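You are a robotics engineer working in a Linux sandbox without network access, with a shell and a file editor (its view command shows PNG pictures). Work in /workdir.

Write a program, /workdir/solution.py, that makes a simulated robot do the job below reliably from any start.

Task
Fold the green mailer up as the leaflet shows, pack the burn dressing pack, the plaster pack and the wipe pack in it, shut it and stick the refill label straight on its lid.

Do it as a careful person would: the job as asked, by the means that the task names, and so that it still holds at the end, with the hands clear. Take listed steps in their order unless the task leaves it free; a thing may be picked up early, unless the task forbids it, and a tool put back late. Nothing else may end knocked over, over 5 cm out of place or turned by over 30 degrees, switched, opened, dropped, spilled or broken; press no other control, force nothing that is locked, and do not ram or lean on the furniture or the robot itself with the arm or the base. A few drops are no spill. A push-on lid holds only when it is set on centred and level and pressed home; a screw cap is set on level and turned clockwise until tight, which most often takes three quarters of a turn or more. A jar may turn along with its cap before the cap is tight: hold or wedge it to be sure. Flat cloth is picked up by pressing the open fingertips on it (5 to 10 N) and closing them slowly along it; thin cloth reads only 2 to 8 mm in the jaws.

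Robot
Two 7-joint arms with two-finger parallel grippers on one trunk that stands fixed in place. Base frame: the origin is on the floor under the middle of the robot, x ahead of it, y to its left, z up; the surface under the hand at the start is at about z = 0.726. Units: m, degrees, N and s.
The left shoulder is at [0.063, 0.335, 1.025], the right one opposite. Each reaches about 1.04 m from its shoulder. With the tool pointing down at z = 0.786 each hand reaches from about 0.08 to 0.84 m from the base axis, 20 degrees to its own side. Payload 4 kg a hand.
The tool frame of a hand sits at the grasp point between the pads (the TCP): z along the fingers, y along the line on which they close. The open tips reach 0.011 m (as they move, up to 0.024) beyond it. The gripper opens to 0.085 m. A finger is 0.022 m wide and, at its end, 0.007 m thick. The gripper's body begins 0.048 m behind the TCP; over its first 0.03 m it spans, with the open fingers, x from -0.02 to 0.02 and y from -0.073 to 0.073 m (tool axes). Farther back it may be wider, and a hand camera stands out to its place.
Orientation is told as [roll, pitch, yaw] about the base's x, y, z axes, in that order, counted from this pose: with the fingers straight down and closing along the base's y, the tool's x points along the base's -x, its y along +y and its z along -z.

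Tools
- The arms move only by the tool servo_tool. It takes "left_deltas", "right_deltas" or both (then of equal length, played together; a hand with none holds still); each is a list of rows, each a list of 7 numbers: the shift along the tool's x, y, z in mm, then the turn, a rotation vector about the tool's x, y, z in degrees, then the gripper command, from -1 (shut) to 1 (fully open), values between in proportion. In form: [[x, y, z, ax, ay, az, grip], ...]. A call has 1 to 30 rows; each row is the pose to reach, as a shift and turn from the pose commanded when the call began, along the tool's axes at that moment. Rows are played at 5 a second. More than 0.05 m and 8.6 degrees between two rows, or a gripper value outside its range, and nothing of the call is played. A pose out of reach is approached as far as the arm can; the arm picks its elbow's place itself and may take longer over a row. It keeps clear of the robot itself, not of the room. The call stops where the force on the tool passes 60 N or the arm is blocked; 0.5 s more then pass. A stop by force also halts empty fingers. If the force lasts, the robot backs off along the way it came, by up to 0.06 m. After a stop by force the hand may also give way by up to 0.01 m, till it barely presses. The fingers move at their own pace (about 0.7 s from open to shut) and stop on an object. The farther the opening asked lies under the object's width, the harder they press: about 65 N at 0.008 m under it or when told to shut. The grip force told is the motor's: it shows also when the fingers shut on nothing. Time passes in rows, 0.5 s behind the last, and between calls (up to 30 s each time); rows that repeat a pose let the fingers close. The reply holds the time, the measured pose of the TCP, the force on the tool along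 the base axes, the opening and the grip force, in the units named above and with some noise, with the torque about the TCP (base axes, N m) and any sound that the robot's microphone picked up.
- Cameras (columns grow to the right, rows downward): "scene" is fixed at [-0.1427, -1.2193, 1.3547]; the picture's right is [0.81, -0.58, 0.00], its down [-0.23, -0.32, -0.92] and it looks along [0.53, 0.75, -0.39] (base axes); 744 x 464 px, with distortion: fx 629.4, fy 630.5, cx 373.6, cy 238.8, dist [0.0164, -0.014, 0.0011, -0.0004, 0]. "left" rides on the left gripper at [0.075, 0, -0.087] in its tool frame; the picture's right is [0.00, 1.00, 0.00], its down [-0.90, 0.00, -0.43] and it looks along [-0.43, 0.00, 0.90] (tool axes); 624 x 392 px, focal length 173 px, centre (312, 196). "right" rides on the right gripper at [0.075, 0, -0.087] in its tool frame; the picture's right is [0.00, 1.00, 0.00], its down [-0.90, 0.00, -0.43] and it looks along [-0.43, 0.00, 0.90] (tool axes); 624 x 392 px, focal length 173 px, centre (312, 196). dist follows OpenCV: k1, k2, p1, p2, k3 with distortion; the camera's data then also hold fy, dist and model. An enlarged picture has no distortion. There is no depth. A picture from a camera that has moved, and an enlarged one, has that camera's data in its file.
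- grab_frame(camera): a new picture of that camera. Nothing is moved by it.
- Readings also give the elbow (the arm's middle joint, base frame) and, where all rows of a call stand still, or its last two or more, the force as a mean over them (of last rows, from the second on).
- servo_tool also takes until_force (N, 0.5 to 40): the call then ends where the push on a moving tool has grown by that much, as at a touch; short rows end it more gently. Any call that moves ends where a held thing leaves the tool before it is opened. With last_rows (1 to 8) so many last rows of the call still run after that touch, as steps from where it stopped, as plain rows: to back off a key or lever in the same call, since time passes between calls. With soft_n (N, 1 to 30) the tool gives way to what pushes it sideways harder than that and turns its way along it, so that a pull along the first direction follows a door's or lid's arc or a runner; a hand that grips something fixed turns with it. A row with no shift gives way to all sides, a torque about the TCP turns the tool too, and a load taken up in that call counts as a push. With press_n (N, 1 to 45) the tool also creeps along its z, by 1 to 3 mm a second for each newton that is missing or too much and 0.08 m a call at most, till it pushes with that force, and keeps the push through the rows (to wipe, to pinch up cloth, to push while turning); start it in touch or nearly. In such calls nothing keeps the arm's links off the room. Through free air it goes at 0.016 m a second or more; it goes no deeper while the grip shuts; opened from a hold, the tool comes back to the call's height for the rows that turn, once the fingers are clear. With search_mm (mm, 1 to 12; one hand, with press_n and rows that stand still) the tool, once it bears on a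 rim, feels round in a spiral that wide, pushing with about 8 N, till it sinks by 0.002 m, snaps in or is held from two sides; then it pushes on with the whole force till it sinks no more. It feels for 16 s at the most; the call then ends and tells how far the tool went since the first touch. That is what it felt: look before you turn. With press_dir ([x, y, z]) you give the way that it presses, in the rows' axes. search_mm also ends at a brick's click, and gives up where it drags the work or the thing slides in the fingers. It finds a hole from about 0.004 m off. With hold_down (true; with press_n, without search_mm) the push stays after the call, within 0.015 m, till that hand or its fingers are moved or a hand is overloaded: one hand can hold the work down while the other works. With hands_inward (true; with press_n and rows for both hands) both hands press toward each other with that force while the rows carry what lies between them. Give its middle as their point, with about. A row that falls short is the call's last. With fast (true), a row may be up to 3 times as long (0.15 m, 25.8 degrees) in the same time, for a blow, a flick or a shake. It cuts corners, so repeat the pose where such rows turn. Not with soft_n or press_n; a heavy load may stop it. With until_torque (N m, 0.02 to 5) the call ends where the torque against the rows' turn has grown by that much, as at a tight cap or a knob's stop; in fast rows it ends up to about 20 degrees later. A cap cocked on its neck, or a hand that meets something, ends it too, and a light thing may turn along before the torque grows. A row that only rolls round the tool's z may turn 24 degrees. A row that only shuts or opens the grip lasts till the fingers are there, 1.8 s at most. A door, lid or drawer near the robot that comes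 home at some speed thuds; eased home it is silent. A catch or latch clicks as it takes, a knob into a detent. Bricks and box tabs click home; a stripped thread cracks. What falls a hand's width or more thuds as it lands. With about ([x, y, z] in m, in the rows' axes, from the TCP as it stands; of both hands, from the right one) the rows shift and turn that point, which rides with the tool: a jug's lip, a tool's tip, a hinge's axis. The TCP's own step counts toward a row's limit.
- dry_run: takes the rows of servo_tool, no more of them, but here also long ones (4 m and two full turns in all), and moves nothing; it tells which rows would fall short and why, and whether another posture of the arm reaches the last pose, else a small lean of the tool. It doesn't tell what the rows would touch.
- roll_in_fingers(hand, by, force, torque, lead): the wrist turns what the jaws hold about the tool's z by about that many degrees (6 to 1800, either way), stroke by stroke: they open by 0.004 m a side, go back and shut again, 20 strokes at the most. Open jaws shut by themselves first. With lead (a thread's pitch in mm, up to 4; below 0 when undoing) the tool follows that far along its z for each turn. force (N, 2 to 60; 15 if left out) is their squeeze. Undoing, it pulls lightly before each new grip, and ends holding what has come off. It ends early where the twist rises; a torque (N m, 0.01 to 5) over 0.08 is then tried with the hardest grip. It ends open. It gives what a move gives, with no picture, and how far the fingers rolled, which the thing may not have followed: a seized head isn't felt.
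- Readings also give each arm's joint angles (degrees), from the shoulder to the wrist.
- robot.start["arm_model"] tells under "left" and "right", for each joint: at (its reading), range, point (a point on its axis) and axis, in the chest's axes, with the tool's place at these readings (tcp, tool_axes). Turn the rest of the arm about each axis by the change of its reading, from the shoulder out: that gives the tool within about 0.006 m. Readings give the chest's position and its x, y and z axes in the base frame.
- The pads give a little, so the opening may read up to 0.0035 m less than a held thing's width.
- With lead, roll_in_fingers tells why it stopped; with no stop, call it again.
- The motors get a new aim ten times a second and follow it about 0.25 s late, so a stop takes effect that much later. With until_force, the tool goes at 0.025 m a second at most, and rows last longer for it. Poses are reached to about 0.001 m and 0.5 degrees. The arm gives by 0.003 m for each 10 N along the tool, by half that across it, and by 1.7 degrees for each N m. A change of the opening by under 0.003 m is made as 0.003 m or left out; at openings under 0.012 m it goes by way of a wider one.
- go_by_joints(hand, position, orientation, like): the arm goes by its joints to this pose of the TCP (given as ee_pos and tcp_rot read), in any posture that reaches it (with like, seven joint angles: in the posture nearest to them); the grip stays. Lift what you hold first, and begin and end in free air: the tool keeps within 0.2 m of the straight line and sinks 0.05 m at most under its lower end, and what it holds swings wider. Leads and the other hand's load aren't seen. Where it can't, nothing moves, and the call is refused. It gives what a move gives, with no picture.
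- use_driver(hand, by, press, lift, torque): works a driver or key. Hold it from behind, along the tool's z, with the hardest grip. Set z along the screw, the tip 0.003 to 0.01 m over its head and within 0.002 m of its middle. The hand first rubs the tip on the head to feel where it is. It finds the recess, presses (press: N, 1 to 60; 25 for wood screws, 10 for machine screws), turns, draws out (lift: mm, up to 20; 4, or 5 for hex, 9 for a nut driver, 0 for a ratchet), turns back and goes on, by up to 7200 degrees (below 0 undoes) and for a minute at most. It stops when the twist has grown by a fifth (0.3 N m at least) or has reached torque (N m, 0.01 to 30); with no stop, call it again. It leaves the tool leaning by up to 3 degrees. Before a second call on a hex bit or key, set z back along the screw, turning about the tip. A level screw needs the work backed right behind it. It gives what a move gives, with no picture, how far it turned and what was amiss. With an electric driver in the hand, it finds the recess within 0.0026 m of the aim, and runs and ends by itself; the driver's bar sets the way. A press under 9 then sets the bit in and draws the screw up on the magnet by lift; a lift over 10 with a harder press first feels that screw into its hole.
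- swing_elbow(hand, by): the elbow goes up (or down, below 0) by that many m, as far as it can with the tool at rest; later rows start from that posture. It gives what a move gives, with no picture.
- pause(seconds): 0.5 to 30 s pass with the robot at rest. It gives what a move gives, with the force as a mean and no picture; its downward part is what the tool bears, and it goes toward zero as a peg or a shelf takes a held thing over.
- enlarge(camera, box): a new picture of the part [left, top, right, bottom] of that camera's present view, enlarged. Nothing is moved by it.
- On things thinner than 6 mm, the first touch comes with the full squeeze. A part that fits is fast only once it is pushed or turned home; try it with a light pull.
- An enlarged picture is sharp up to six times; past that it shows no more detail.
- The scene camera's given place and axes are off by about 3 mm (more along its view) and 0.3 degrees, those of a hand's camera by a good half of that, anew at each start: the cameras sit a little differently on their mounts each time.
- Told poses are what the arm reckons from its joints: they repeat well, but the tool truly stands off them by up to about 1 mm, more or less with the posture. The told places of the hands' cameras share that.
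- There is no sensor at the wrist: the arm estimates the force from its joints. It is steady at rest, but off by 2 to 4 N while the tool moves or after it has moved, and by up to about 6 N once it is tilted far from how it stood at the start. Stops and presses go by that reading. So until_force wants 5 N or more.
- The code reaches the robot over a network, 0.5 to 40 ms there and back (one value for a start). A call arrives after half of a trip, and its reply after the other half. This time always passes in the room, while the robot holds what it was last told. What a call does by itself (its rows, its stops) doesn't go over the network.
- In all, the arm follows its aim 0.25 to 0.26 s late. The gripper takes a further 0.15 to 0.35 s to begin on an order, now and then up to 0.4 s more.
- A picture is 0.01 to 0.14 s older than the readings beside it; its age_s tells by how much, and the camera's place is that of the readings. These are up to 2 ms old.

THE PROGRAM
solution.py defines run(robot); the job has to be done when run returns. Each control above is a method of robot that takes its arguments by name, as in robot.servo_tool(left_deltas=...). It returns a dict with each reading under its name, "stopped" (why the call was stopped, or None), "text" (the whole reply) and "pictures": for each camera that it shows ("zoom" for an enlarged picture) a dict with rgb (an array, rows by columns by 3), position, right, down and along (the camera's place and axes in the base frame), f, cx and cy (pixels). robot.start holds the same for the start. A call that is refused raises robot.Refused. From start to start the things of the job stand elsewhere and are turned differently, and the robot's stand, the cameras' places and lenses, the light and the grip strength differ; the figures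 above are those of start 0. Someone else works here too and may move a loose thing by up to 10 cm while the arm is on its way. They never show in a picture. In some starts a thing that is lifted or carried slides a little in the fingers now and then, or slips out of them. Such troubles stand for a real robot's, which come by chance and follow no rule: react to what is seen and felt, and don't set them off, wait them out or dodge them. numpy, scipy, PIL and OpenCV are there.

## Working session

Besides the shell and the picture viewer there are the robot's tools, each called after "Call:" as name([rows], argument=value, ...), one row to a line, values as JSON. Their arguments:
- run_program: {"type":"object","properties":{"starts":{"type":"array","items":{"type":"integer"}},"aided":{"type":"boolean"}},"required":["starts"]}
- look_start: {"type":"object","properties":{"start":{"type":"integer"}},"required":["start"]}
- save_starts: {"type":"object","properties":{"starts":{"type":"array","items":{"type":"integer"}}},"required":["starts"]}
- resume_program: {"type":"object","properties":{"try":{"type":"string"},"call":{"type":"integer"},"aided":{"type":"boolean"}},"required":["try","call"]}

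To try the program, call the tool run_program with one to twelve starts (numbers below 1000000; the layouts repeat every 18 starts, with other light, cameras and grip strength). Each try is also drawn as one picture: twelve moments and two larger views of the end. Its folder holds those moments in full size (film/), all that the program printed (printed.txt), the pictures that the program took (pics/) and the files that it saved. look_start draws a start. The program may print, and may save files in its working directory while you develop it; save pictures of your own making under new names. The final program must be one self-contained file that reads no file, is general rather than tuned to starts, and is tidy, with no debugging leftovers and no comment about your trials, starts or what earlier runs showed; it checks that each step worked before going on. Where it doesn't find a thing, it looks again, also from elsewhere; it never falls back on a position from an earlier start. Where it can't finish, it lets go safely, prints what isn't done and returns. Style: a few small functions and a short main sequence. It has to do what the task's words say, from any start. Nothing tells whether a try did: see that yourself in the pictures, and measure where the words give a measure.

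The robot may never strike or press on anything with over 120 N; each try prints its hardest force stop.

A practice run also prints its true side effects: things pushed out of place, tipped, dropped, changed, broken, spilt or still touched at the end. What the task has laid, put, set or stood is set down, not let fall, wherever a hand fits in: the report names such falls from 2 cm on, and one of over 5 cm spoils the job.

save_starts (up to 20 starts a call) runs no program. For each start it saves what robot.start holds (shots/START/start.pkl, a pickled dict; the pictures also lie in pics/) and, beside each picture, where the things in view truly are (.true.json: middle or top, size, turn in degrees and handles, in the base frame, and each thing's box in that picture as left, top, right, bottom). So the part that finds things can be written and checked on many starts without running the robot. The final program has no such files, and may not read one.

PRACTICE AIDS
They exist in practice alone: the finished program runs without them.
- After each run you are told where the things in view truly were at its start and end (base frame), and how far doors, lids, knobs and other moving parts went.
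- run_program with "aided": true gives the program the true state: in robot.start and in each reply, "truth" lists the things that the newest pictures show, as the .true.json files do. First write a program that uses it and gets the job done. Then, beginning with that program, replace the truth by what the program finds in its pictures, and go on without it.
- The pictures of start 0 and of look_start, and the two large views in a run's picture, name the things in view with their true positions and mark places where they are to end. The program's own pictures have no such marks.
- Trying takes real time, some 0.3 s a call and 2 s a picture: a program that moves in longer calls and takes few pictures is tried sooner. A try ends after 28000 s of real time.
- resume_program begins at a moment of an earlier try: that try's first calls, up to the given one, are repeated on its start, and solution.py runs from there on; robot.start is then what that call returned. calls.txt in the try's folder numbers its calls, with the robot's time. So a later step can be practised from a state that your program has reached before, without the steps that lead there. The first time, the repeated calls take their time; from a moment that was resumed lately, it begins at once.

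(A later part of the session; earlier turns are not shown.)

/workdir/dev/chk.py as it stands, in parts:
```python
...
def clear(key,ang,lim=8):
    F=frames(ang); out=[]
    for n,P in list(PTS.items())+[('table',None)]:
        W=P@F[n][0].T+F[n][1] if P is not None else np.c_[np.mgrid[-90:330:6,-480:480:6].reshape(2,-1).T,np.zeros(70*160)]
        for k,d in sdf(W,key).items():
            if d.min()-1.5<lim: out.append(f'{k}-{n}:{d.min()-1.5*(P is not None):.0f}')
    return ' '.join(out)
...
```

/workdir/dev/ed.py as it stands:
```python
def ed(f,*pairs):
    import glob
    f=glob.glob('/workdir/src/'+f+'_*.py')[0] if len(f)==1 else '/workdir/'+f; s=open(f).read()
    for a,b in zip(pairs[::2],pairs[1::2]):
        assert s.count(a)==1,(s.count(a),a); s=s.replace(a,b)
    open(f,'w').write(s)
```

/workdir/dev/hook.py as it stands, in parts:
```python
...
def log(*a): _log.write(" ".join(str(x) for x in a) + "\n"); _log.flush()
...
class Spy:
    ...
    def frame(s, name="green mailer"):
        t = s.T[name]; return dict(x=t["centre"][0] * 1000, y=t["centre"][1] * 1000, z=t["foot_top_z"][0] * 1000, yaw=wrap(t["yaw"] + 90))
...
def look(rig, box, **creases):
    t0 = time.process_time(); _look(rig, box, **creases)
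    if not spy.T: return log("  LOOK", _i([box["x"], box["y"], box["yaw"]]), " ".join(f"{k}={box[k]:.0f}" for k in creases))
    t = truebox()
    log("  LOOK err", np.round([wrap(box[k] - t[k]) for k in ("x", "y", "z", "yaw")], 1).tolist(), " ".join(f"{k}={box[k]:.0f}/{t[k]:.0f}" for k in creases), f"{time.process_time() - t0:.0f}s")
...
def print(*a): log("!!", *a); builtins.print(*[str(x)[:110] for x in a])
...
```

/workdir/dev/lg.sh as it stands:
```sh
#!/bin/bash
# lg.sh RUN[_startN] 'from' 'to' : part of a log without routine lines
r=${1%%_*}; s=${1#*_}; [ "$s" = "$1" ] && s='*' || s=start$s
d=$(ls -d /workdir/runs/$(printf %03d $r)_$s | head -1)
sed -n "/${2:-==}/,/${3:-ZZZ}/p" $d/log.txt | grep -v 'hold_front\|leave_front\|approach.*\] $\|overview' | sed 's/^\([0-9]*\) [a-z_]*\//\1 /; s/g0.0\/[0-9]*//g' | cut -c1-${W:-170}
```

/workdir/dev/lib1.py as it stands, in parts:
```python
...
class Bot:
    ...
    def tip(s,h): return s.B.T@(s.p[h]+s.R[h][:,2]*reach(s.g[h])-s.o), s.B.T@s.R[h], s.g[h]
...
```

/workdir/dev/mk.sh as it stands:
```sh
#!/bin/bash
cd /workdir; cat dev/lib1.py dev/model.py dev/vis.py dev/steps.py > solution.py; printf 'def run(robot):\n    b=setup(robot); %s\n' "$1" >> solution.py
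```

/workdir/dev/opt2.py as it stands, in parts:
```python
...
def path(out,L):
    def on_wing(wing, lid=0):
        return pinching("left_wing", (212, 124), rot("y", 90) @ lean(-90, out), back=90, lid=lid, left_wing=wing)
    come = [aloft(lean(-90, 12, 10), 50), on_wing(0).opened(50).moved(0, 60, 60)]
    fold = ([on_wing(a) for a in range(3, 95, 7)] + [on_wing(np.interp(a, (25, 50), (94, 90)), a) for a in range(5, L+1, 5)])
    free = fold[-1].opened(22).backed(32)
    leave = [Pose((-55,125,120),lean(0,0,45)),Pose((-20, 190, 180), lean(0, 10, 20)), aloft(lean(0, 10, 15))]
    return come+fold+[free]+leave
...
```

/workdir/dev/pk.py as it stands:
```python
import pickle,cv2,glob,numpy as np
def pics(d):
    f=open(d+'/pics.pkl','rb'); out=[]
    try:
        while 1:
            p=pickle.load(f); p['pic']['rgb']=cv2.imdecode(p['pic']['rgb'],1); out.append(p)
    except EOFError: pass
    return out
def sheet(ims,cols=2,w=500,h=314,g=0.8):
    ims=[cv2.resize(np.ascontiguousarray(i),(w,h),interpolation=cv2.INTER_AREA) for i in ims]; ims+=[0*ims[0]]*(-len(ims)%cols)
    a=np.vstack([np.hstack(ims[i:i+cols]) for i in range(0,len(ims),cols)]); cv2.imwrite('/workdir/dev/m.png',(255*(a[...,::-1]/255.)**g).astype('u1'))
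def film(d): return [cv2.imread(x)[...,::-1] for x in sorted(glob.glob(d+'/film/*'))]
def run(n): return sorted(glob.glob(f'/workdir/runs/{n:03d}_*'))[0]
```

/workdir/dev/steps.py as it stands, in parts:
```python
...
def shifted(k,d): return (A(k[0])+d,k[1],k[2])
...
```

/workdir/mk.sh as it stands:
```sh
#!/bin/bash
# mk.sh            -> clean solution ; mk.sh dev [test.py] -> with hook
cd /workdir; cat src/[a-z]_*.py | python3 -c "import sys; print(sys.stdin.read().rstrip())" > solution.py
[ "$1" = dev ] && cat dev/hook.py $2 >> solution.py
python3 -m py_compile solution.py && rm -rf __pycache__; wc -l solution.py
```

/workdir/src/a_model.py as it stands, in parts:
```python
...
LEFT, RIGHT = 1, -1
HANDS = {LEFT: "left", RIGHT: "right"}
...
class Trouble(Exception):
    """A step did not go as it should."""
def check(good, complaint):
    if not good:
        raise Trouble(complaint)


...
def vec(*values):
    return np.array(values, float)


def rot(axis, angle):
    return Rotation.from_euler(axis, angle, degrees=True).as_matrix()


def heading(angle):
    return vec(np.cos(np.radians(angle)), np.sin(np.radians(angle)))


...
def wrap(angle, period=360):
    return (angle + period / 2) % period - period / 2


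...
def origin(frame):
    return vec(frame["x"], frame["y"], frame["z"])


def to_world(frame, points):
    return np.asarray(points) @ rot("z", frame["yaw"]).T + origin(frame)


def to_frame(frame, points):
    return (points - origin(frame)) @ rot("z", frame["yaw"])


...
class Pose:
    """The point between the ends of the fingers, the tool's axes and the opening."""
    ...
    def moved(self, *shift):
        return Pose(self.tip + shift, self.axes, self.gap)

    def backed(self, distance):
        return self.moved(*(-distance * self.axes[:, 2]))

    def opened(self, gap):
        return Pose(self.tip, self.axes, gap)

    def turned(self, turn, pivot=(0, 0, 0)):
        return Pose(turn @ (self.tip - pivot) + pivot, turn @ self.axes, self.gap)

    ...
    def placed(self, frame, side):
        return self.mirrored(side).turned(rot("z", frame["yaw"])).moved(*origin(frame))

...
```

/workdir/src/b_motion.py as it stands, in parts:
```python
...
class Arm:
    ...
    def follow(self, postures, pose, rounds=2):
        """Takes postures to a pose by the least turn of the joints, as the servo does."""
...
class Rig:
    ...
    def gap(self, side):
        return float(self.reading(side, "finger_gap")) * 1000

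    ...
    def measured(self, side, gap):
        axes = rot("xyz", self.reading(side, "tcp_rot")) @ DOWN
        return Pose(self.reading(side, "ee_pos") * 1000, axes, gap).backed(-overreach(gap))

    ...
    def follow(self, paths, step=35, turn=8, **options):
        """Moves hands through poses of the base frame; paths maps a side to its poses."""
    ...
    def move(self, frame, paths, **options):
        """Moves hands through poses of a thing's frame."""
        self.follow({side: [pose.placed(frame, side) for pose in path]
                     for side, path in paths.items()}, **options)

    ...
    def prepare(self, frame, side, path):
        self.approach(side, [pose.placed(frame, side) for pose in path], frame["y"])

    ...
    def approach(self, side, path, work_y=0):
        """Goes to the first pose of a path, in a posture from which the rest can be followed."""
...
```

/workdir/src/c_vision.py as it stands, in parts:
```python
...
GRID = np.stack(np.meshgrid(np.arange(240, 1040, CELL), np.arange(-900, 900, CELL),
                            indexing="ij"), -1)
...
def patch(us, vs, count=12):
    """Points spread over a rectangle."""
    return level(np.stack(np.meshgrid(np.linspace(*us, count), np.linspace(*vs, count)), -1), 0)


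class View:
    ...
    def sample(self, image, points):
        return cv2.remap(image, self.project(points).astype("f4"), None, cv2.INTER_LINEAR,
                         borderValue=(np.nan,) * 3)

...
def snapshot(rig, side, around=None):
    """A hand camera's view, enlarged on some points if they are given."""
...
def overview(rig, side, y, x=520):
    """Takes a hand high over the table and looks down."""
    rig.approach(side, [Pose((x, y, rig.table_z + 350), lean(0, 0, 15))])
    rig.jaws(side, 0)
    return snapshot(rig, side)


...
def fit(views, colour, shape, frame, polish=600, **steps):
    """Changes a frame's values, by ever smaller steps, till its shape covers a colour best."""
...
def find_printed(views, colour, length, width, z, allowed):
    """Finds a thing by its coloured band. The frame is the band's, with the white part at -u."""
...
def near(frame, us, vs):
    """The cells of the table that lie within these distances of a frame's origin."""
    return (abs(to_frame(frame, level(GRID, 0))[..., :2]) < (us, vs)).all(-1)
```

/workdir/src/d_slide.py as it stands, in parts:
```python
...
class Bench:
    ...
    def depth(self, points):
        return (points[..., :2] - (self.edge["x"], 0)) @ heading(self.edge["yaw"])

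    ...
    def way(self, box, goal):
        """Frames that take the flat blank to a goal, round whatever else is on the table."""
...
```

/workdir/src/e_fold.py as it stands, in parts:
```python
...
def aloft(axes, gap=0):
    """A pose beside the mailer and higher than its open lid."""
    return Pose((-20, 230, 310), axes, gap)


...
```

```bash
cd /workdir && python3 -c "
import sys; sys.path.insert(0,'dev')
from pk import *
P=pics(run(57))
for p in P: print(p['n'],p['name'],p['cam'],p['who'][:4],p['pic']['rgb'].shape)
sheet([p['pic']['rgb'] for p in P],cols=3)
"; dev/lg.sh 57 | tail -40
```

```text
347 grab_frame left ['snapshot', 'overview', 'find_label', 'label_lid'] (392, 624, 3)
349 grab_frame left ['snapshot', 'find_label', 'label_lid', 'f'] (392, 624, 3)
364 grab_frame left ['snapshot', 'label_lid', 'f', 'attempt'] (392, 624, 3)
365 enlarge left ['snapshot', 'label_lid', 'f', 'attempt'] (392, 624, 3)
390 grab_frame left ['snapshot', 'label_lid', 'f', 'attempt'] (392, 624, 3)
391 enlarge left ['snapshot', 'label_lid', 'f', 'attempt'] (392, 624, 3)
== stick the label on after call 344
348 find_label:1121 t782 L[578,290,917]F[-3,0,-1] 
350 find_label:1123 t785 L[578,290,1146]F[0,-1,0] 
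352 label_lid:1146 t795 R[550,233,807]F[3,0,-3]g22.3/0 
353 label_lid:1147 t796 R[576,248,807]F[3,-2,0]g22.3/0 
354 label_lid:1148 t798 R[576,247,808]F[1,-1,1]g0.5/56  label[587,291,807,-61,0]
355 label_lid:1151 t801 R[575,248,817]F[3,-2,-2]g0.5/56  label[586,291,813,-61,8]
356 label_lid:1153 t803 R[568,243,882]F[4,-1,0]g0.5/56  label[573,281,862,-56,33]
357 label_lid:1154 t806 R[621,-98,877]F[1,1,0]g0.5/56  label[645,-67,856,-85,34]
362 approach:353 t809 L[-19,209,382]F[-1,1,-2] q[-6,40,-34,40,2,98,-19] box[638,-44,0,0] rfe=90 label[645,-66,856,-85,34]
363 label_lid:1159 t811 L[20,-2,181]F[-2,-1,0] box[638,-44,0,0]  label[645,-66,857,-85,34]
366 label_lid:1162 t814 R[-17,-54,115]F[1,0,-2]g0.5/56 box[638,-44,0,0]  label[648,-66,829,-87,29]
368 label_lid:1162 t815 R[-23,-53,107]F[1,0,-1]g0.5/56 box[638,-44,0,0]  label[643,-65,823,-89,25]
370 label_lid:1162 t816 R[-27,-54,100]F[0,1,0]g0.5/56 box[638,-44,0,0]  label[640,-66,820,-90,18]
372 label_lid:1162 t817 R[-29,-54,91]F[1,0,-2]g0.5/56 box[638,-44,0,0]  label[638,-65,817,-91,10]
374 label_lid:1162 t818 R[-28,-54,85]F[2,-1,-1]g0.5/56 box[638,-44,0,0]  label[638,-65,813,-91,4]
376 label_lid:1164 t819 L[29,-6,74]F[-2,-1,1] box[637,-44,0,0]  label[637,-65,813,-91,1]
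377 label_lid:1165 t821 L[29,-6,72]F[-6,3,13] box[638,-44,0,0] lid=92 label[638,-65,812,-91,6]
379 label_lid:1169 t823 R[-24,-54,89]F[1,0,0]g12.0/0 box[638,-44,0,0]  label[638,-64,813,-92,4]
381 label_lid:1172 t824 R[-28,-58,94]F[2,1,0]g12.0/0 box[638,-44,0,0] 
383 label_lid:1172 t825 R[-33,-63,98]F[1,2,-1]g12.0/0 box[638,-44,0,0] 
385 label_lid:1172 t826 R[-39,-67,102]F[1,1,0]g12.0/0 box[638,-44,0,0]  label[638,-66,802,-92,4]
387 label_lid:1172 t828 R[-51,-79,114]F[1,0,-1]g12.0/0 box[638,-44,0,0] 
389 label_lid:1174 t830 L[20,-1,181]F[-3,-1,2] R[-51,-79,263]F[2,0,-1]g12.0/0 box[638,-44,0,0]  label[638,-66,801,-91,2]
```

View /workdir/dev/m.png

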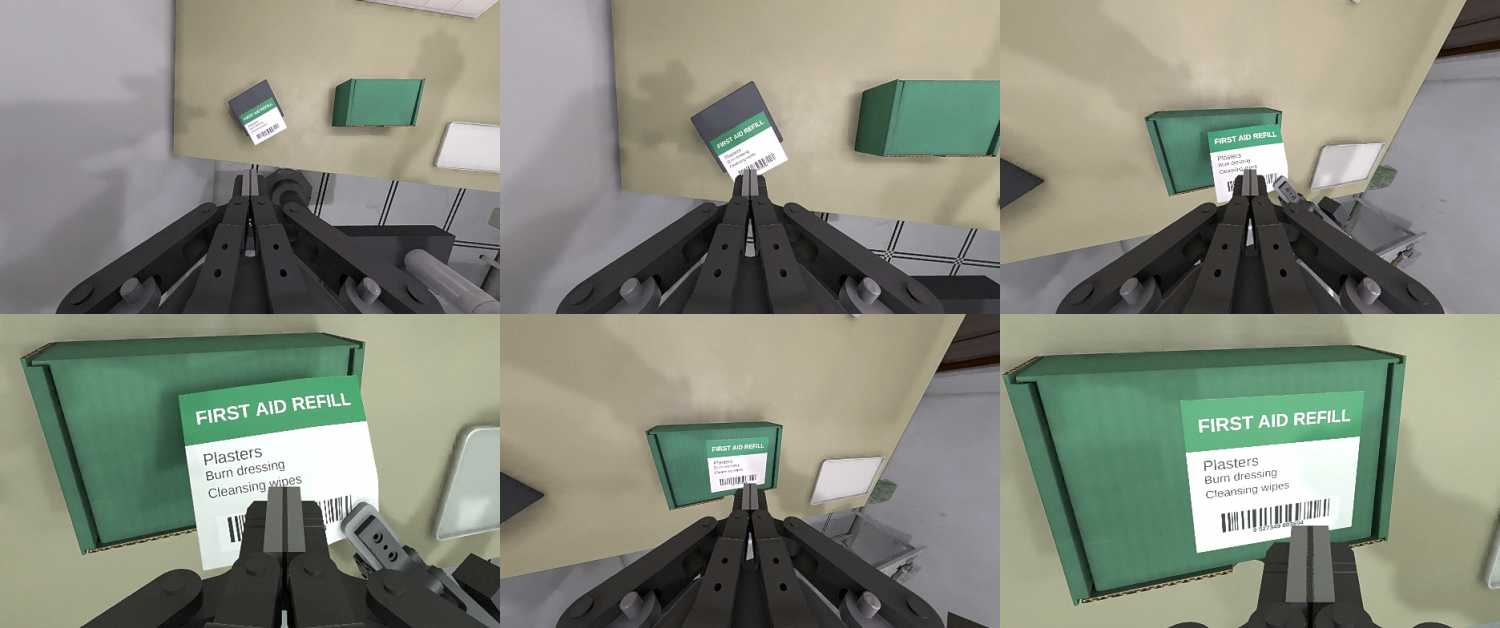

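```bash
cd /workdir && python3 -c "
import sys; sys.path.insert(0,'dev')
from pk import *
P=pics(run(57))
for n,t in P[-1]['T'].items():
    if 'label' in n or 'feeder' in n: print(t)
"; cat dev/ed.py dev/res.py; cat dev/fake.py; cat dev/marg.py
```

```text
{'name': 'refill label', 'centre': [0.638, -0.066, 0.801], 'size': [0.102, 0.092, 0.0], 'yaw': -91.0, 'tilt': 2, 'foot_top_z': [0.799, 0.804]}
{'name': 'label feeder', 'centre': [0.619, 0.309, 0.769], 'size': [0.12, 0.118, 0.075], 'yaw': -61.0, 'tilt': 0, 'foot_top_z': [0.731, 0.806]}
def ed(f,*pairs):
    import glob
    f=glob.glob('/workdir/src/'+f+'_*.py')[0] if len(f)==1 else '/workdir/'+f; s=open(f).read()
    for a,b in zip(pairs[::2],pairs[1::2]):
        assert s.count(a)==1,(s.count(a),a); s=s.replace(a,b)
    open(f,'w').write(s)
"""res.py RUN 'step name part' -> writes dev/x1.py that resumes at that step; prints the call number"""
import sys,pickle,glob
d=sorted(glob.glob(f'/workdir/runs/{int(sys.argv[1]):03d}_*'))[int(sys.argv[3]) if len(sys.argv)>3 else 0]; f=open(d+'/state.pkl','rb')
while 1:
    s=pickle.load(f)
    if sys.argv[2] in s[0]: break
pickle.dump(s,open('/workdir/dev/state.pkl','wb'))
import base64,zlib
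open('/workdir/dev/x1.py','w').write(f'''
import base64, zlib
_S = pickle.loads(zlib.decompress(base64.b64decode({base64.b64encode(zlib.compress(pickle.dumps(s)))!r})))
def survey(rig):
    spy.n = _S[1]; bench = Bench.__new__(Bench); bench.__dict__.update(_S[2]); rig.table_z = _S[4]; rig.width[LEFT] = bench.left_end
    return bench, dict(_S[3])
STEPS = STEPS[[x[0] for x in STEPS].index(_S[0]):]
''')
print(d.split('/')[-1],s[0],'call',s[1])
"""offline kinematic fake robot"""
import sys,os,pickle,json,glob
src=open('/workdir/solution.py').read().split('# ======== DEV HOOK')[0]; exec(compile(src,'solution.py','exec'))
import inspect
def truth(i):
    T={}
    for f in glob.glob(f'/workdir/shots/{i}/pics/*.true.json'):
        for t in json.load(open(f))['things']: T[t['name']]=t
    return T
class Fake:
    class Refused(Exception): pass
    def __init__(s,i):
        s.start=pickle.load(open(f'/workdir/shots/{i}/start.pkl','rb')); s.r=dict(s.start,text='',stopped=None); s.arms={HANDS[k]:Arm(s.start,k) for k in HANDS}; s.worst={}; s.step=''
    def set(s,h,p,R,g):
        pose=Pose(p+R[:,2]*overreach(0),R,0); q,el,miss=s.arms[h].follow(vec(s.r[h+'_joint angles']),pose,3); q=q[0]; L=s.arms[h].limits
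        sp=np.minimum(q-L[:,0],L[:,1]-q); w=p-R[:,2]*285-(63,335*s.arms[h].side,1025)
        m=sp.min() if miss[0]<3 else -miss[0]; k=(s.step,h[0])
        if m<s.worst.get(k,(99,))[0]:
            ln=[x.lineno for x in inspect.stack(0) if x.filename=='solution.py' and x.function not in('call','play','follow','move','prepare','approach','pinch','release')][:1]
            s.worst[k]=(round(m),f'q{sp.argmin()+1}',f'w{np.linalg.norm(w):.0f}',f'l{ln}')
        s.r.update({h+'_joint angles':q.clip(*L.T).tolist(),h+'_ee_pos':p/1000,h+'_tcp_rot':Rotation.from_matrix(R@DOWN).as_euler('xyz',degrees=True),h+'_finger_gap':max(g,3)/1000,h+'_grasp_force':5})
    def servo_tool(s,**kw):
        for h in('left','right'):
            p,R=vec(*s.r[h+'_ee_pos'])*1000,rot('xyz',s.r[h+'_tcp_rot'])@DOWN; last=np.zeros(7)
            assert len(kw.get(h+'_deltas',[]))<=30
            for d in kw.get(h+'_deltas',[]):
                d=vec(*d); assert np.linalg.norm((d-last)[:3])<50,'row too long'; last=d
                s.set(h,p+R@d[:3],R@Rotation.from_rotvec(d[3:6],degrees=True).as_matrix(),(d[6]+1)*42.5)
        return dict(s.r,text='click')
    def go_by_joints(s,hand,position,orientation,like):
        s.r[hand+'_joint angles']=like; s.set(hand,vec(*position)*1000,rot('xyz',orientation)@DOWN,s.r[hand+'_finger_gap']*1000); return dict(s.r)
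    def pause(s,seconds): return dict(s.r)
    def grab_frame(s,camera): return dict(s.r)
def look(rig,box,**c):
    box.update(c); f=inspect.stack(0)[1]
    if f.function=='slide_blank' and rig.aim[LEFT].tip[2]>box['z']+150: box.update(f.frame.f_locals['way'][-1])
Rig.feel=lambda s,side,d:s.table_z
def find_pack(rig,bench,box,n): return see_pack(None,box,n,None)
def see_pack(view,box,n,allowed):
    t=T[('burn dressing pack','plaster pack','wipe pack')[n]]; x,y=vec(*t['centre'][:2])*1000; o=azimuth((x-63,y+335))
    return dict(x=x,y=y,z=box['z']+4,yaw=o+wrap(t['yaw']-o,180))
def find_label(rig,bench,box):
    t=T['refill label']; return dict(x=t['centre'][0]*1000,y=t['centre'][1]*1000,z=box['z']+75,yaw=t['yaw']+90)
def find_printed(*a): return True
if __name__=='__main__':
  for i in map(int,sys.argv[1:]):
    r=Fake(i); T=truth(i); rig=Rig(r); bench,box=survey(rig); pl=[]
    for name,step,*a in STEPS:
        r.step=step.__name__+''.join(map(str,a)); step(rig,bench,box,*a); p=(round(box['x']),round(box['y']))
        if p not in pl: pl.append(p)
    print(i,pl,bench.left_end,' '.join(f"{k[0]}/{k[1]}:{','.join(map(str,v))}" for k,v in r.worst.items() if v[0]<4),flush=True)
"""best rehearsal margins of one step over box places: marg.py step arg x,y,yaw ..."""
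import sys; sys.argv_=sys.argv; sys.path.insert(0,'/workdir/dev')
import fake as F
from fake import np,itertools,vec,wrap
REC=[]; TK=55*("shut_lid" in sys.argv)
_re=F.Arm.rehearse
def rehearse(self,path,now,room):
    out=_re(self,path,now,room); q=out[0][None]; worst=(99,); rows=F.fill_in({0:[path[0],*path]},20,6)[0]
    for i,row in enumerate(rows):
        q,el,miss=self.follow(q,row); sp=np.minimum(q-self.limits[:,0],self.limits[:,1]-q)[0]
        c={f'q{k+1}':sp[k] for k in range(7)}; c.update(sing=abs(q[0,5]),elbow=room(el)[0]/4,str=q[0,3]-12,miss=99 if miss[0]<30 else -99)
        k=min(c,key=c.get); worst=min(worst,(round(c[k]),k,i))
    REC.append(f"{'LR'[self.side<0]}{worst[0]}:{worst[1]}@{worst[2]}/{len(rows)}"); return out
F.Arm.rehearse=rehearse
class B:
    def __init__(s,box): s.box=box
    def place_for_side(s,side): return {k:s.box[k] for k in('x','y','yaw')}
    place_for_lid=lambda s:s.place_for_side(0)
def trial(step,args,x,y,yaw,width=600,**cr):
    r=F.Fake(12); rig=F.Rig(r); rig.width[1]=width; box=dict(x=x,y=y,z=726,yaw=yaw,front=78,back=85,lid=28,tuck=TK,right_outer=48,left_outer=48,fixed=set()); REC.clear()
    for s in (1,-1): rig.approach(s,[F.Pose((520,220*s,1076),F.lean(0,0,15))])
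    REC.clear(); getattr(F,step)(rig,B(box),box,*args); return ' '.join(REC)
if __name__=='__main__':
    step=sys.argv[1]; args=[int(a) for a in sys.argv[2:] if ',' not in a]
    for p in sys.argv[2:]:
        if ',' in p: print(p,trial(step,args,*map(float,p.split(','))),flush=True)
```

```bash
cd /workdir && cat > src/h_label.py <<'E'


# ---------------------------------------------------------------- the label

FEEDER_HEIGHT, LID_HEIGHT = 75.5, 70.5
BEND = vec(-15, 0, 0)


def see_label(view, z, allowed):
    """The label's frame, with u toward its green heading, or None."""
    band = find_printed([view], "green", 102, 24, z, allowed)
    return band and shifted(band, -34, 0, 0)


def find_label(rig, bench, box):
    z = box["z"] + FEEDER_HEIGHT
    allowed = ~near(box, 90, 130) & (abs(bench.depth(GRID) - 200) < 220)
    for y, x in ((330, 520), (250, 600), (420, 480)):
        label = see_label(overview(rig, LEFT, y, x), z, allowed)
        if label:
            return label
    raise Trouble("the label is not to be seen")


def measure_label(rig, expected, tilt=0, droop=0):
    """The frame of the label over the lid, from its white part as the left camera sees it."""
    def white(frame):
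        return [to_world(frame, BEND + rectangle(us, (-51, 51)) @ rot("y", angle).T)
                for us, angle in (((-31, 0), tilt), ((0, 37), tilt + droop))]

    view = snapshot(rig, LEFT, to_world(expected, patch((-80, 80), (-90, 90))))
    label = fit([view], "pale", white, expected)
    spots = to_world(label, patch((-40, 10), (-45, 45)))
    check(view.sample(view.scores["pale"], spots).mean() > 0.3, "the label is not over the lid")
    return label


def label_spot(box):
    return shifted(box, 0, -20, LID_HEIGHT)


WATCH = Pose((-10, 0, 140), lean(0, 0, 5))


def lay_label(rig, bench, box):
    """The right hand peels the label off by a corner and lays it on the lid; the left pins it."""
    def by_corner(tilt, u=0, h=0, peel=0, gap=0):
        axes = rot("z", -slant) @ lean(-90, 0, 90)
        pose = Pose((-26 - 11 * heading(slant)[1], 32, 0), axes, gap).turned(rot("y", tilt), BEND)
        return pose.turned(rot("x", peel), (0, -51, 0)).moved(u, 0, h)

    if box.get("labelled"):
        return
    label = find_label(rig, bench, box)
    slant = np.clip(58 - label["yaw"], 35, 75)
    come = [by_corner(4, -50, 200).backed(60), by_corner(4, -40, 40, gap=22)]
    lift = [by_corner(-2, 0, 1, 7), by_corner(0, 0, 15, 7), by_corner(15, -10, 70)]
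    lay = [by_corner(*row) for row in ((15, 15, 70), (15, 15, 45), (22, 8, 30), (30, 3, 20),
                                       (37, 1, 10), (42, 0, 2))]
    rig.approach(RIGHT, [pose.placed(label, RIGHT) for pose in come + [by_corner(4)] + lift]
                 + [pose.placed(label_spot(box), RIGHT) for pose in lay])
    for _ in range(3):
        rig.follow({RIGHT: [come[1].placed(label, RIGHT)], LEFT: [WATCH.moved(*origin(label))]})
        before, label = label, see_label(snapshot(rig, LEFT), label["z"],
                                         near(label, 160, 160) & ~near(box, 90, 130))
        check(label, "the label is no longer there")
        if apart(label, before) < 12:
            break
    rig.move(label, {RIGHT: [by_corner(4, -30, gap=22)]})
    rig.move(label, {RIGHT: [by_corner(2, gap=22)]}, until_force=7)
    rig.move(label, {RIGHT: [by_corner(2)] * 5})
    check(rig.gap(RIGHT) > 0.25, "the jaws missed the label")
    rig.holding[RIGHT] = 0.25
    rig.move(label, {RIGHT: lift[:1] * 3}, turn=2)
    check(rig.aim[RIGHT].tip[2] - rig.measured(RIGHT, 0).tip[2] < 5, "the label does not peel off")
    rig.move(label, {RIGHT: lift[1:]}, step=10)
    rig.move(label_spot(box), {RIGHT: lay[:1], LEFT: [WATCH]}, step=25)
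    look(rig, box)
    spot = label_spot(box)
    rig.move(spot, {RIGHT: lay[:2], LEFT: [WATCH]}, step=10)
    hover = shifted(spot, 15, 0, 45)
    held = measure_label(rig, hover, 15, 24)
    log("HELD", np.round(to_frame(hover, origin(held)), 1), round(held["yaw"] - hover["yaw"], 1))
    aim = {**shifted(hover, *to_frame(held, origin(spot))), "yaw": 2 * spot["yaw"] - held["yaw"]}
    rig.move(aim, {RIGHT: lay[1:]}, step=4, turn=3)
    rig.move(spot, {LEFT: dab(28, 0)[:2]})
    rig.move(spot, {LEFT: dab(28, 0)[2:3]}, step=3)
    rig.holding.clear()
    box["labelled"] = True
    free = lay[-1].opened(12).moved(*(rot("y", 42) @ (0, 0, 6)))
    rig.move(aim, {RIGHT: [free] * 4 + [free.backed(45)]}, step=3)
    rig.move(spot, {RIGHT: [free.backed(120).moved(0, 0, 120)], LEFT: [WATCH]})


def dab(u, v):
    return [Pose((u, v, h), lean(0)) for h in (25, 6, -7, -7, -7, 6)]


def press_label(rig, bench, box):
    """The left hand presses the label on all over, then looks whether it sits straight."""
    spot = label_spot(box)
    dabs = [pose for v in (0, 34, -34) for u in (0, 30, -30) for pose in dab(u, v)[1:]]
    rig.move(spot, {LEFT: [WATCH, dabs[0]]})
    rig.move(spot, {LEFT: dabs}, step=7)
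    rig.move(spot, {LEFT: [WATCH]})
    look(rig, box, lid=90)
    check(box["lid"] > 86, "the lid has come open")
    label = measure_label(rig, label_spot(box))
    log("LABEL", np.round(to_frame(label_spot(box), origin(label)), 1), round(label["yaw"] - box["yaw"], 1))
    check(abs(label["yaw"] - box["yaw"]) < 5 and apart(label, label_spot(box)) < 14,
          "the label sits askew")
E
python3 - <<'E'
import sys; sys.path.insert(0,'/workdir/dev')
from ed import ed
ed('a','''def lean(camera''','''def shifted(frame, *point):
    return dict(zip("xyz", to_world(frame, point)), yaw=frame["yaw"])


def apart(frame, other):
    return np.hypot(frame["x"] - other["x"], frame["y"] - other["y"])


def lean(camera''')
ed('c','''class View:''','''def rectangle(us, vs):
    return patch(us, vs, 2).reshape(4, 3)[[0, 1, 3, 2]]


class View:''','''{"green": green,
''','''{"green": green, "pale": -green,
''','''        corners = patch((-width / 2, width / 2), (-length / 2, length / 2), 2)
        return [to_world(frame, corners.reshape(4, 3)[[0, 1, 3, 2]])]
''','''        return [to_world(frame, rectangle((-width / 2, width / 2), (-length / 2, length / 2)))]
''','''        before = origin(box)
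''','''        before = dict(box)
''','np.linalg.norm(origin(box) - before) < 20','apart(box, before) < 20',
'''            apart = np.linalg.norm((seen - tint)[:, :2], axis=1)
            tint = np.median(seen[apart <= np.median(apart)], 0)''','''            off = np.linalg.norm((seen - tint)[:, :2], axis=1)
            tint = np.median(seen[off <= np.median(off)], 0)''')
ed('d','np.hypot(box["x"] - way[0]["x"], box["y"] - way[0]["y"]) > 8','apart(box, way[0]) > 8',
'''        if (np.hypot(box["x"] - goal["x"], box["y"] - goal["y"]) < 8
                and abs(wrap(box["yaw"] - goal["yaw"])) < 3):''','''        if apart(box, goal) < 8 and abs(wrap(box["yaw"] - goal["yaw"])) < 3:''')
ed('e','np.hypot(box["x"] - place["x"], box["y"] - place["y"]) < 20','apart(box, place) < 20')
ed('f','np.linalg.norm(origin(pack) - origin(before)) < 12','apart(pack, before) < 12')
E
./mk.sh dev dev/x_label.py
```

```text
1351 solution.py
```

Call:
resume_program(try="050_start3", call=344, aided=true)

```text
start 3: the program crashed; ended at 777 s after 0 calls; force stops 0; side effects: none; picture: runs/058_start3/film.png
truly, at the start (base frame, m): green mailer middle [0.562, -0.014, 0.733], turned -120.0 degrees; burn dressing pack middle [0.502, -0.464, 0.743], turned -5.0 degrees; green mailer inside top [0.565, -0.016, 0.734], turned -120.0 degrees; plaster pack middle [0.494, -0.547, 0.743], turned -7.0 degrees; wipe pack middle [0.509, -0.379, 0.743], turned -3.0 degrees; refill label middle [0.587, 0.291, 0.806], turned -61.0 degrees; refill tray middle [0.502, -0.464, 0.738], turned -5.0 degrees; green mailer front wall middle [0.479, 0.033, 0.733], turned to 0.0 degrees (shut 90.0, open 0.0); green mailer right inner wall middle [0.458, -0.195, 0.733],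 turned to 0.0 degrees (shut 90.0, open 0.0); green mailer left front ear middle [0.541, 0.139, 0.733], turned to -0.0 degrees (shut 90.0, open 0.0); green mailer right wall top middle [0.477, -0.162, 0.733], turned to 0.0 degrees (shut 90.0, open 0.0); green mailer right back ear middle [0.583, -0.168, 0.733], turned to 0.0 degrees (shut 90.0, open 0.0); green mailer right front ear middle [0.419, -0.073, 0.733], turned to -0.0 degrees (shut 90.0, open 0.0); green mailer right lid wing middle [0.671, -0.207, 0.733], turned to 0.0 degrees (shut 90.0, open 0.0); green mailer right outer wall middle [0.495, -0.13, 0.733], turned to 0.0 degrees (shut 90.0, open 0.0); green mailer left outer wall middle [0.628, 0.101, 0.733], turned to 0.0 degrees (shut 90.0, open 0.0)
truly, at the end (base frame, m): refill label middle [0.587, 0.291, 0.806], turned -61.0 degrees; green mailer left wall top middle [0.638, 0.051, 0.803], turned to 81.3 degrees (shut 90.0, open 0.0); green mailer right wall top middle [0.637, -0.139, 0.803], turned to 80.6 degrees (shut 90.0, open 0.0); label feeder middle [0.619, 0.309, 0.769], turned -61.0 degrees; green mailer left lid wing middle [0.639, 0.044, 0.774], turned to 88.3 degrees (shut 90.0, open 0.0); green mailer left outer wall middle [0.638, 0.054, 0.768], turned to 89.7 degrees (shut 90.0, open 0.0); green mailer left front ear middle [0.604, 0.051, 0.766], turned to 89.7 degrees (shut 90.0, open 0.0); green mailer left inner wall middle [0.638, 0.048, 0.769], turned to 98.8 degrees (shut 90.0, open 0.0); green mailer right lid wing middle [0.638, -0.131, 0.774], turned to 89.2 degrees (shut 90.0, open 0.0); green mailer right outer wall middle [0.637, -0.143, 0.768], turned to 89.7 degrees (shut 90.0, open 0.0); green mailer right inner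 wall middle [0.637, -0.135, 0.769], turned to 98.7 degrees (shut 90.0, open 0.0); green mailer lid middle [0.638, -0.044, 0.8], turned to 91.2 degrees (shut 90.0, open 0.0); green mailer front wall middle [0.576, -0.044, 0.767], turned to 89.4 degrees (shut 90.0, open 0.0); green mailer tuck flap middle [0.579, -0.044, 0.766], turned to 88.4 degrees (shut 90.0, open 0.0); green mailer back wall middle [0.699, -0.044, 0.768], turned to 91.0 degrees (shut 90.0, open 0.0); refill tray middle [0.502, -0.464, 0.738], turned -5.0 degrees
truly, parts that move: green mailer front wall turns from 90 (shut) to 0 (open) degrees: 0 at the start, 0 to 89.4 on the way, 89.4 at the end; green mailer right inner wall turns from 90 (shut) to 0 (open) degrees: 0 at the start, 0 to 98.7 on the way, 98.7 at the end; green mailer left front ear turns from 90 (shut) to 0 (open) degrees: -0 at the start, -0 to 89.7 on the way, 89.7 at the end; green mailer right wall top turns from 90 (shut) to 0 (open) degrees: 0 at the start, 0 to 80.6 on the way, 80.6 at the end; green mailer right back ear turns from 90 (shut) to 0 (open) degrees: 0 at the start, 0 to 0 on the way, 0 at the end; green mailer right front ear turns from 90 (shut) to 0 (open) degrees: -0 at the start, -0 to -0 on the way, -0 at the end; green mailer right lid wing turns from 90 (shut) to 0 (open) degrees: 0 at the start, 0 to 89.2 on the way, 89.2 at the end; green mailer right outer wall turns from 90 (shut) to 0 (open) degrees: 0 at the start, 0 to 89.7 on the way, 89.7 at the end
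Traceback (most recent call last):
  File "solution.py", line 1238, in <module>
    ("stick the label on", label_lid)]
                           ^^^^^^^^^
NameError: name 'label_lid' is not defined
```

```bash
cd /workdir && python3 - <<'E'
import sys; sys.path.insert(0,'/workdir/dev')
from ed import ed
ed('z','("stick the label on", label_lid)]','("lay the label on the lid", lay_label), ("press the label on", press_label)]')
E
sed -i 's/^python3 -m py_compile solution.py/python3 -m py_compile solution.py \&\& (cd \/tmp; python3 \/workdir\/solution.py)/' mk.sh; ./mk.sh dev dev/x_label.py; python3 -m pyflakes solution.py 2>&1 | head -5
```

```text
1351 solution.py
python3.13: No module named pyflakes
```

Call:
resume_program(try="050_start3", call=344, aided=true)

```text
start 3: the program ran to its end; ended at 841 s after 29 calls; force stops 0; side effects: none; picture: runs/059_start3/film.png
truly, at the start (base frame, m): green mailer middle [0.562, -0.014, 0.733], turned -120.0 degrees; burn dressing pack middle [0.502, -0.464, 0.743], turned -5.0 degrees; green mailer inside top [0.565, -0.016, 0.734], turned -120.0 degrees; plaster pack middle [0.494, -0.547, 0.743], turned -7.0 degrees; wipe pack middle [0.509, -0.379, 0.743], turned -3.0 degrees; refill label middle [0.587, 0.291, 0.806], turned -61.0 degrees; refill tray middle [0.502, -0.464, 0.738], turned -5.0 degrees; green mailer front wall middle [0.479, 0.033, 0.733], turned to 0.0 degrees (shut 90.0, open 0.0); green mailer right inner wall middle [0.458, -0.195, 0.733], turned to 0.0 degrees (shut 90.0, open 0.0); green mailer left front ear middle [0.541, 0.139, 0.733], turned to -0.0 degrees (shut 90.0, open 0.0); green mailer right wall top middle [0.477, -0.162, 0.733], turned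 to 0.0 degrees (shut 90.0, open 0.0); green mailer right back ear middle [0.583, -0.168, 0.733], turned to 0.0 degrees (shut 90.0, open 0.0); green mailer right front ear middle [0.419, -0.073, 0.733], turned to -0.0 degrees (shut 90.0, open 0.0); green mailer right lid wing middle [0.671, -0.207, 0.733], turned to 0.0 degrees (shut 90.0, open 0.0); green mailer right outer wall middle [0.495, -0.13, 0.733], turned to 0.0 degrees (shut 90.0, open 0.0); green mailer left outer wall middle [0.628, 0.101, 0.733], turned to 0.0 degrees (shut 90.0, open 0.0)
truly, at the end (base frame, m): refill label middle [0.643, -0.064, 0.802], turned -91.0 degrees; green mailer right wall top middle [0.637, -0.14, 0.803], turned to 80.6 degrees (shut 90.0, open 0.0); green mailer lid middle [0.638, -0.044, 0.8], turned to 91.5 degrees (shut 90.0, open 0.0); green mailer right lid wing middle [0.638, -0.132, 0.774], turned to 89.1 degrees (shut 90.0, open 0.0); green mailer right inner wall middle [0.637, -0.136, 0.769], turned to 98.7 degrees (shut 90.0, open 0.0); green mailer right outer wall middle [0.636, -0.143, 0.768], turned to 89.7 degrees (shut 90.0, open 0.0); green mailer back wall middle [0.699, -0.045, 0.768], turned to 90.7 degrees (shut 90.0, open 0.0); green mailer tuck flap middle [0.579, -0.044, 0.766], turned to 88.1 degrees (shut 90.0, open 0.0); green mailer front wall middle [0.576, -0.044, 0.767], turned to 89.4 degrees (shut 90.0, open 0.0); green mailer left wall top middle [0.639, 0.051, 0.803], turned to 81.3 degrees (shut 90.0, open 0.0); green mailer left lid wing middle [0.64, 0.043, 0.774], turned to 88.3 degrees (shut 90.0, open 0.0); green mailer left inner wall middle [0.639, 0.047, 0.769], turned to 98.8 degrees (shut 90.0, open 0.0); green mailer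 left outer wall middle [0.639, 0.054, 0.768], turned to 89.7 degrees (shut 90.0, open 0.0); mailer leaflet middle [1.006, -0.136, 0.864], turned -97.0 degrees; refill tray middle [0.502, -0.464, 0.738], turned -5.0 degrees; label feeder middle [0.619, 0.309, 0.769], turned -61.0 degrees
truly, parts that move: green mailer front wall turns from 90 (shut) to 0 (open) degrees: 0 at the start, 0 to 89.4 on the way, 89.4 at the end; green mailer right inner wall turns from 90 (shut) to 0 (open) degrees: 0 at the start, 0 to 98.7 on the way, 98.7 at the end; green mailer left front ear turns from 90 (shut) to 0 (open) degrees: -0 at the start, -0 to 89.7 on the way, 89.7 at the end; green mailer right wall top turns from 90 (shut) to 0 (open) degrees: 0 at the start, 0 to 80.6 on the way, 80.6 at the end; green mailer right back ear turns from 90 (shut) to 0 (open) degrees: 0 at the start, 0 to 0 on the way, 0 at the end; green mailer right front ear turns from 90 (shut) to 0 (open) degrees: -0 at the start, -0 to 89.6 on the way, 89.6 at the end; green mailer right lid wing turns from 90 (shut) to 0 (open) degrees: 0 at the start, 0 to 89.2 on the way, 89.1 at the end; green mailer right outer wall turns from 90 (shut) to 0 (open) degrees: 0 at the start, 0 to 89.7 on the way, 89.7 at the end
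Stopped, as a pose is out of reach. Not done: press the label on
```

```bash
cd /workdir && dev/lg.sh 59; python3 -c "
import sys; sys.path.insert(0,'dev')
from pk import *
P=pics(run(59))
sheet([p['pic']['rgb'] for p in P if p['name']=='enlarge' or 'lay_label'==p['who'][1]],cols=4,w=400,h=250)
"
```

```text
== lay the label on the lid after call 344
349 lay_label:1173 t790 L[577,290,947]F[0,0,0] R[538,229,848]F[3,0,0]g22.3/0 
351 lay_label:1179 t791 R[551,231,808]F[4,0,0]g22.3/0 
352 lay_label:1180 t793 R[577,247,807]F[4,-2,-1]g22.3/0 
353 lay_label:1181 t795 R[577,247,808]F[3,-2,2]g0.5/56  label[587,291,807,-61,0]
354 lay_label:1184 t797 R[577,248,817]F[3,0,-1]g0.5/56  label[587,292,812,-61,13]
355 lay_label:1186 t799 R[568,242,881]F[3,-1,0]g0.5/56  label[573,281,861,-55,33]
356 lay_label:1187 t802 L[628,-65,942]F[-2,0,1] R[622,-98,876]F[2,0,-1]g0.5/56  label[646,-66,856,-86,33]
  LOOK err [2.4, -1.0, 0.7, -0.1]  1s
361 lay_label:1190 t804 L[-7,-21,211]F[-1,1,1] R[-15,-53,120]F[2,0,-1]g0.5/56 box[638,-44,0,0] rfe=90 label[648,-65,832,-87,32]
HELD [-3.  -1.4  0. ] -0.8
364 lay_label:1195 t808 R[-22,-53,85]F[-1,1,-1]g0.5/56 box[638,-44,0,0]  label[643,-63,814,-91,4]
365 lay_label:1196 t809 L[30,-21,78]F[-4,-1,0] box[638,-44,0,0] 
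366 lay_label:1197 t811 L[32,-21,72]F[-5,0,9] box[637,-45,0,1]  label[643,-63,814,-91,1]
367 lay_label:1201 t816 R[-43,-79,114]F[3,1,-3]g12.0/0 box[638,-44,-1,0] lid=92 label[643,-64,803,-91,2]
368 lay_label:1202 t817 L[-7,-21,211]F[-1,0,-1] R[-93,-124,275]F[0,1,-2]g12.0/0 box[638,-44,-1,0]  label[643,-64,802,-91,2]
== press the label on after call 368
369 press_label:1213 t820 L[4,-21,78]F[-1,0,-2] box[638,-44,-1,0] 
370 press_label:1214 t826 L[-26,-22,70]F[-3,-1,6] box[638,-44,-1,0] 
371 press_label:1214 t833 L[12,13,77]F[0,0,-1] box[638,-44,-1,0] 
372 press_label:1214 t840 L[9,-55,76]F[-3,0,-4] box[638,-44,-1,0] 
373 press_label:1214 t841 L[10,-54,76]F[-2,0,-3] q[36,81,-15,1,15,98,-36] box[638,-44,-1,0]  >> left hand out of reach, approached as far as the arm can: row 1 (row 1: jo
!! Stopped, as a pose is out of reach. Not done: press the label on
```

View /workdir/dev/m.png

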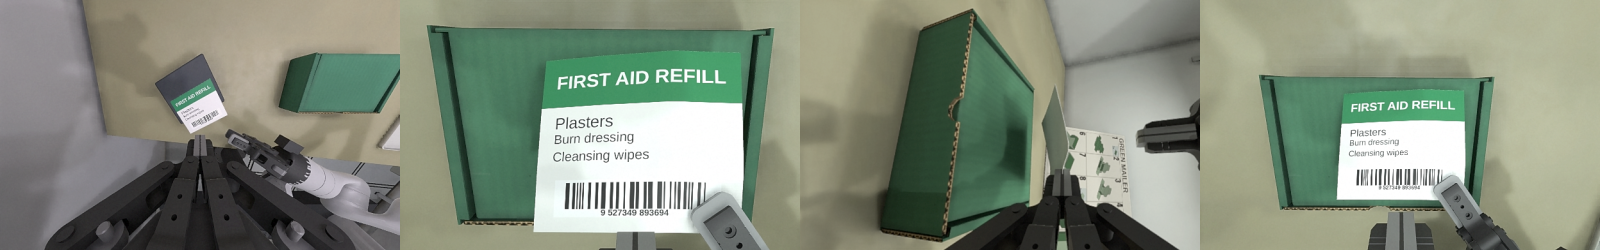

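```bash
cd /workdir && python3 - <<'E'
import sys; sys.path.insert(0,'/workdir/dev')
from ed import ed
ed('h','''def measure_label(rig, expected, tilt=0, droop=0):
    """The frame of the label over the lid, from its white part as the left camera sees it."""''','''def measure_label(rig, side, expected, tilt=0, droop=0):
    """The frame of the label, from its white part as it shows against the lid."""''',
'snapshot(rig, LEFT, to_world(expected','snapshot(rig, side, to_world(expected',
'''WATCH = Pose((-10, 0, 140), lean(0, 0, 5))


''','''def dab(u, v, axes):
    return [Pose((u, v, h), axes) for h in (8, -6, -6, -6, 8)]


''','''BEND = vec(-15, 0, 0)
''','''BEND = vec(-15, 0, 0)
WATCH = Pose((-15, -15, 140), lean(0, 12, 12))
''','measure_label(rig, hover','measure_label(rig, LEFT, hover',
'''    rig.move(spot, {LEFT: dab(28, 0)[:2]})
    rig.move(spot, {LEFT: dab(28, 0)[2:3]}, step=3)
''','''    over, pin, *_ = dab(36, 0, WATCH.axes)
    rig.move(spot, {LEFT: [over.moved(0, 0, 90), over]})
    rig.move(spot, {LEFT: [pin]}, step=3)
''','''def dab(u, v):
    return [Pose((u, v, h), lean(0)) for h in (25, 6, -7, -7, -7, 6)]


''','','''LEFT: [WATCH]})


def press''','''LEFT: [WATCH]})
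    rig.move(box, dict.fromkeys(HANDS, [aloft(lean(0, 10, 15))]))


def press''','The left hand presses the label on all','The right hand presses the label on all',
'''    spot = label_spot(box)
    dabs = [pose for v in (0, 34, -34) for u in (0, 30, -30) for pose in dab(u, v)[1:]]
    rig.move(spot, {LEFT: [WATCH, dabs[0]]})
    rig.move(spot, {LEFT: dabs}, step=7)
    rig.move(spot, {LEFT: [WATCH]})
''','''    spot, come = label_spot(box), [WATCH.moved(0, 150, 100), WATCH]
    dabs = [pose for v in (0, 34, -34) for u in (0, 30, -30) for pose in dab(u, v, lean(0))]
    rig.prepare(spot, RIGHT, come + dabs)
    rig.move(spot, {RIGHT: come + dabs[:1]})
    rig.move(spot, {RIGHT: dabs}, step=7)
    rig.move(spot, {RIGHT: [WATCH]})
''','measure_label(rig, label_spot','measure_label(rig, RIGHT, label_spot')
ed('h','''    rig.move(box, dict.fromkeys(HANDS, [aloft(lean(0, 10, 15))]))
''','''    rig.move(box, {LEFT: [aloft(WATCH.axes)], RIGHT: [aloft(free.axes)]})
''')
E
./mk.sh dev dev/x_label.py
```

```text
1352 solution.py
```

Call:
resume_program(try="050_start3", call=344, aided=true)

```text
start 3: the program ran to its end; ended at 859 s after 38 calls; force stops 0; side effects: none; picture: runs/060_start3/film.png
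truly, at the start (base frame, m): green mailer middle [0.562, -0.014, 0.733], turned -120.0 degrees; burn dressing pack middle [0.502, -0.464, 0.743], turned -5.0 degrees; green mailer inside top [0.565, -0.016, 0.734], turned -120.0 degrees; plaster pack middle [0.494, -0.547, 0.743], turned -7.0 degrees; wipe pack middle [0.509, -0.379, 0.743], turned -3.0 degrees; refill label middle [0.587, 0.291, 0.806], turned -61.0 degrees; refill tray middle [0.502, -0.464, 0.738], turned -5.0 degrees; green mailer front wall middle [0.479, 0.033, 0.733], turned to 0.0 degrees (shut 90.0, open 0.0); green mailer right inner wall middle [0.458, -0.195, 0.733], turned to 0.0 degrees (shut 90.0, open 0.0); green mailer left front ear middle [0.541, 0.139, 0.733], turned to -0.0 degrees (shut 90.0, open 0.0); green mailer right wall top middle [0.477, -0.162, 0.733], turned to 0.0 degrees (shut 90.0, open 0.0); green mailer right back ear middle [0.583, -0.168, 0.733], turned to 0.0 degrees (shut 90.0, open 0.0); green mailer right front ear middle [0.419, -0.073, 0.733], turned to -0.0 degrees (shut 90.0, open 0.0); green mailer right lid wing middle [0.671, -0.207, 0.733], turned to 0.0 degrees (shut 90.0, open 0.0); green mailer right outer wall middle [0.495, -0.13, 0.733], turned to 0.0 degrees (shut 90.0, open 0.0); green mailer left outer wall middle [0.628, 0.101, 0.733], turned to 0.0 degrees (shut 90.0, open 0.0)
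truly, at the end (base frame, m): refill label middle [0.641, -0.063, 0.802], turned -90.0 degrees; green mailer lid middle [0.639, -0.044, 0.8], turned to 91.5 degrees (shut 90.0, open 0.0); green mailer right wall top middle [0.637, -0.139, 0.803], turned to 80.6 degrees (shut 90.0, open 0.0); green mailer left wall top middle [0.638, 0.051, 0.803], turned to 81.3 degrees (shut 90.0, open 0.0); green mailer front wall middle [0.576, -0.044, 0.767], turned to 89.4 degrees (shut 90.0, open 0.0); green mailer tuck flap middle [0.579, -0.044, 0.766], turned to 88.1 degrees (shut 90.0, open 0.0); green mailer right lid wing middle [0.639, -0.131, 0.774], turned to 89.1 degrees (shut 90.0, open 0.0); green mailer back wall middle [0.699, -0.044, 0.768], turned to 90.7 degrees (shut 90.0, open 0.0); green mailer right inner wall middle [0.637, -0.135, 0.769], turned to 98.7 degrees (shut 90.0, open 0.0); green mailer left lid wing middle [0.64, 0.044, 0.774], turned to 88.3 degrees (shut 90.0, open 0.0); green mailer right outer wall middle [0.637, -0.143, 0.768], turned to 89.7 degrees (shut 90.0, open 0.0); green mailer left inner wall middle [0.638, 0.048, 0.769], turned to 98.8 degrees (shut 90.0, open 0.0); green mailer left outer wall middle [0.638, 0.054, 0.768], turned to 89.7 degrees (shut 90.0, open 0.0); label feeder middle [0.619, 0.309, 0.769], turned -61.0 degrees; mailer leaflet middle [1.006, -0.136, 0.864], turned -97.0 degrees
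truly, parts that move: green mailer front wall turns from 90 (shut) to 0 (open) degrees: 0 at the start, 0 to 89.4 on the way, 89.4 at the end; green mailer right inner wall turns from 90 (shut) to 0 (open) degrees: 0 at the start, 0 to 98.7 on the way, 98.7 at the end; green mailer left front ear turns from 90 (shut) to 0 (open) degrees: -0 at the start, -0 to 89.7 on the way, 89.7 at the end; green mailer right wall top turns from 90 (shut) to 0 (open) degrees: 0 at the start, 0 to 80.6 on the way, 80.6 at the end; green mailer right back ear turns from 90 (shut) to 0 (open) degrees: 0 at the start, 0 to 0 on the way, 0 at the end; green mailer right front ear turns from 90 (shut) to 0 (open) degrees: -0 at the start, -0 to 89.6 on the way, 89.6 at the end; green mailer right lid wing turns from 90 (shut) to 0 (open) degrees: 0 at the start, 0 to 89.2 on the way, 89.1 at the end; green mailer right outer wall turns from 90 (shut) to 0 (open) degrees: 0 at the start, 0 to 89.7 on the way, 89.7 at the end
```

```bash
cd /workdir && dev/lg.sh 60 'LOOK'
```

```text
  LOOK err [2.1, 1.1, 0.7, 0.2]  1s
361 lay_label:1192 t806 L[-14,-34,210]F[-3,-1,0] R[-14,-51,121]F[1,0,-1]g0.5/56 box[638,-44,0,0] rfe=90 label[649,-63,833,-86,33]
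HELD [-1.  -0.4  0. ] -1.6
364 lay_label:1197 t809 R[-23,-52,86]F[1,0,-1]g0.5/56  label[641,-61,815,-90,6]
365 lay_label:1199 t811 L[39,-19,79]F[-2,0,0]  label[641,-62,814,-90,5]
366 lay_label:1200 t812 L[38,-19,74]F[-6,3,10] lid=92 label[641,-62,814,-90,6]
367 lay_label:1204 t817 R[-46,-78,114]F[1,0,-1]g12.0/0  label[641,-63,805,-90,5]
368 lay_label:1205 t818 L[-13,-34,211]F[-2,1,0] R[-94,-120,275]F[1,0,-2]g12.0/0  label[641,-63,802,-90,2]
369 lay_label:1206 t821 L[-19,231,310]F[-2,1,0] R[-17,-230,310]F[2,1,0] 
== press the label on after call 369
371 press_label:1214 t832 R[2,-19,79]F[0,0,-2] 
372 press_label:1215 t838 R[-28,-19,70]F[-3,-2,5] 
373 press_label:1215 t845 R[12,-53,79]F[0,0,-2] 
374 press_label:1215 t851 R[8,15,79]F[0,1,-2] 
375 press_label:1215 t857 R[-28,16,79]F[0,0,-1] 
376 press_label:1216 t858 R[-13,-4,211]F[0,0,-2] 
  LOOK err [-0.4, -2.2, 0.7, -0.7] lid=107/92 1s
LABEL [-1.5  1.5  0. ] 0.7
```

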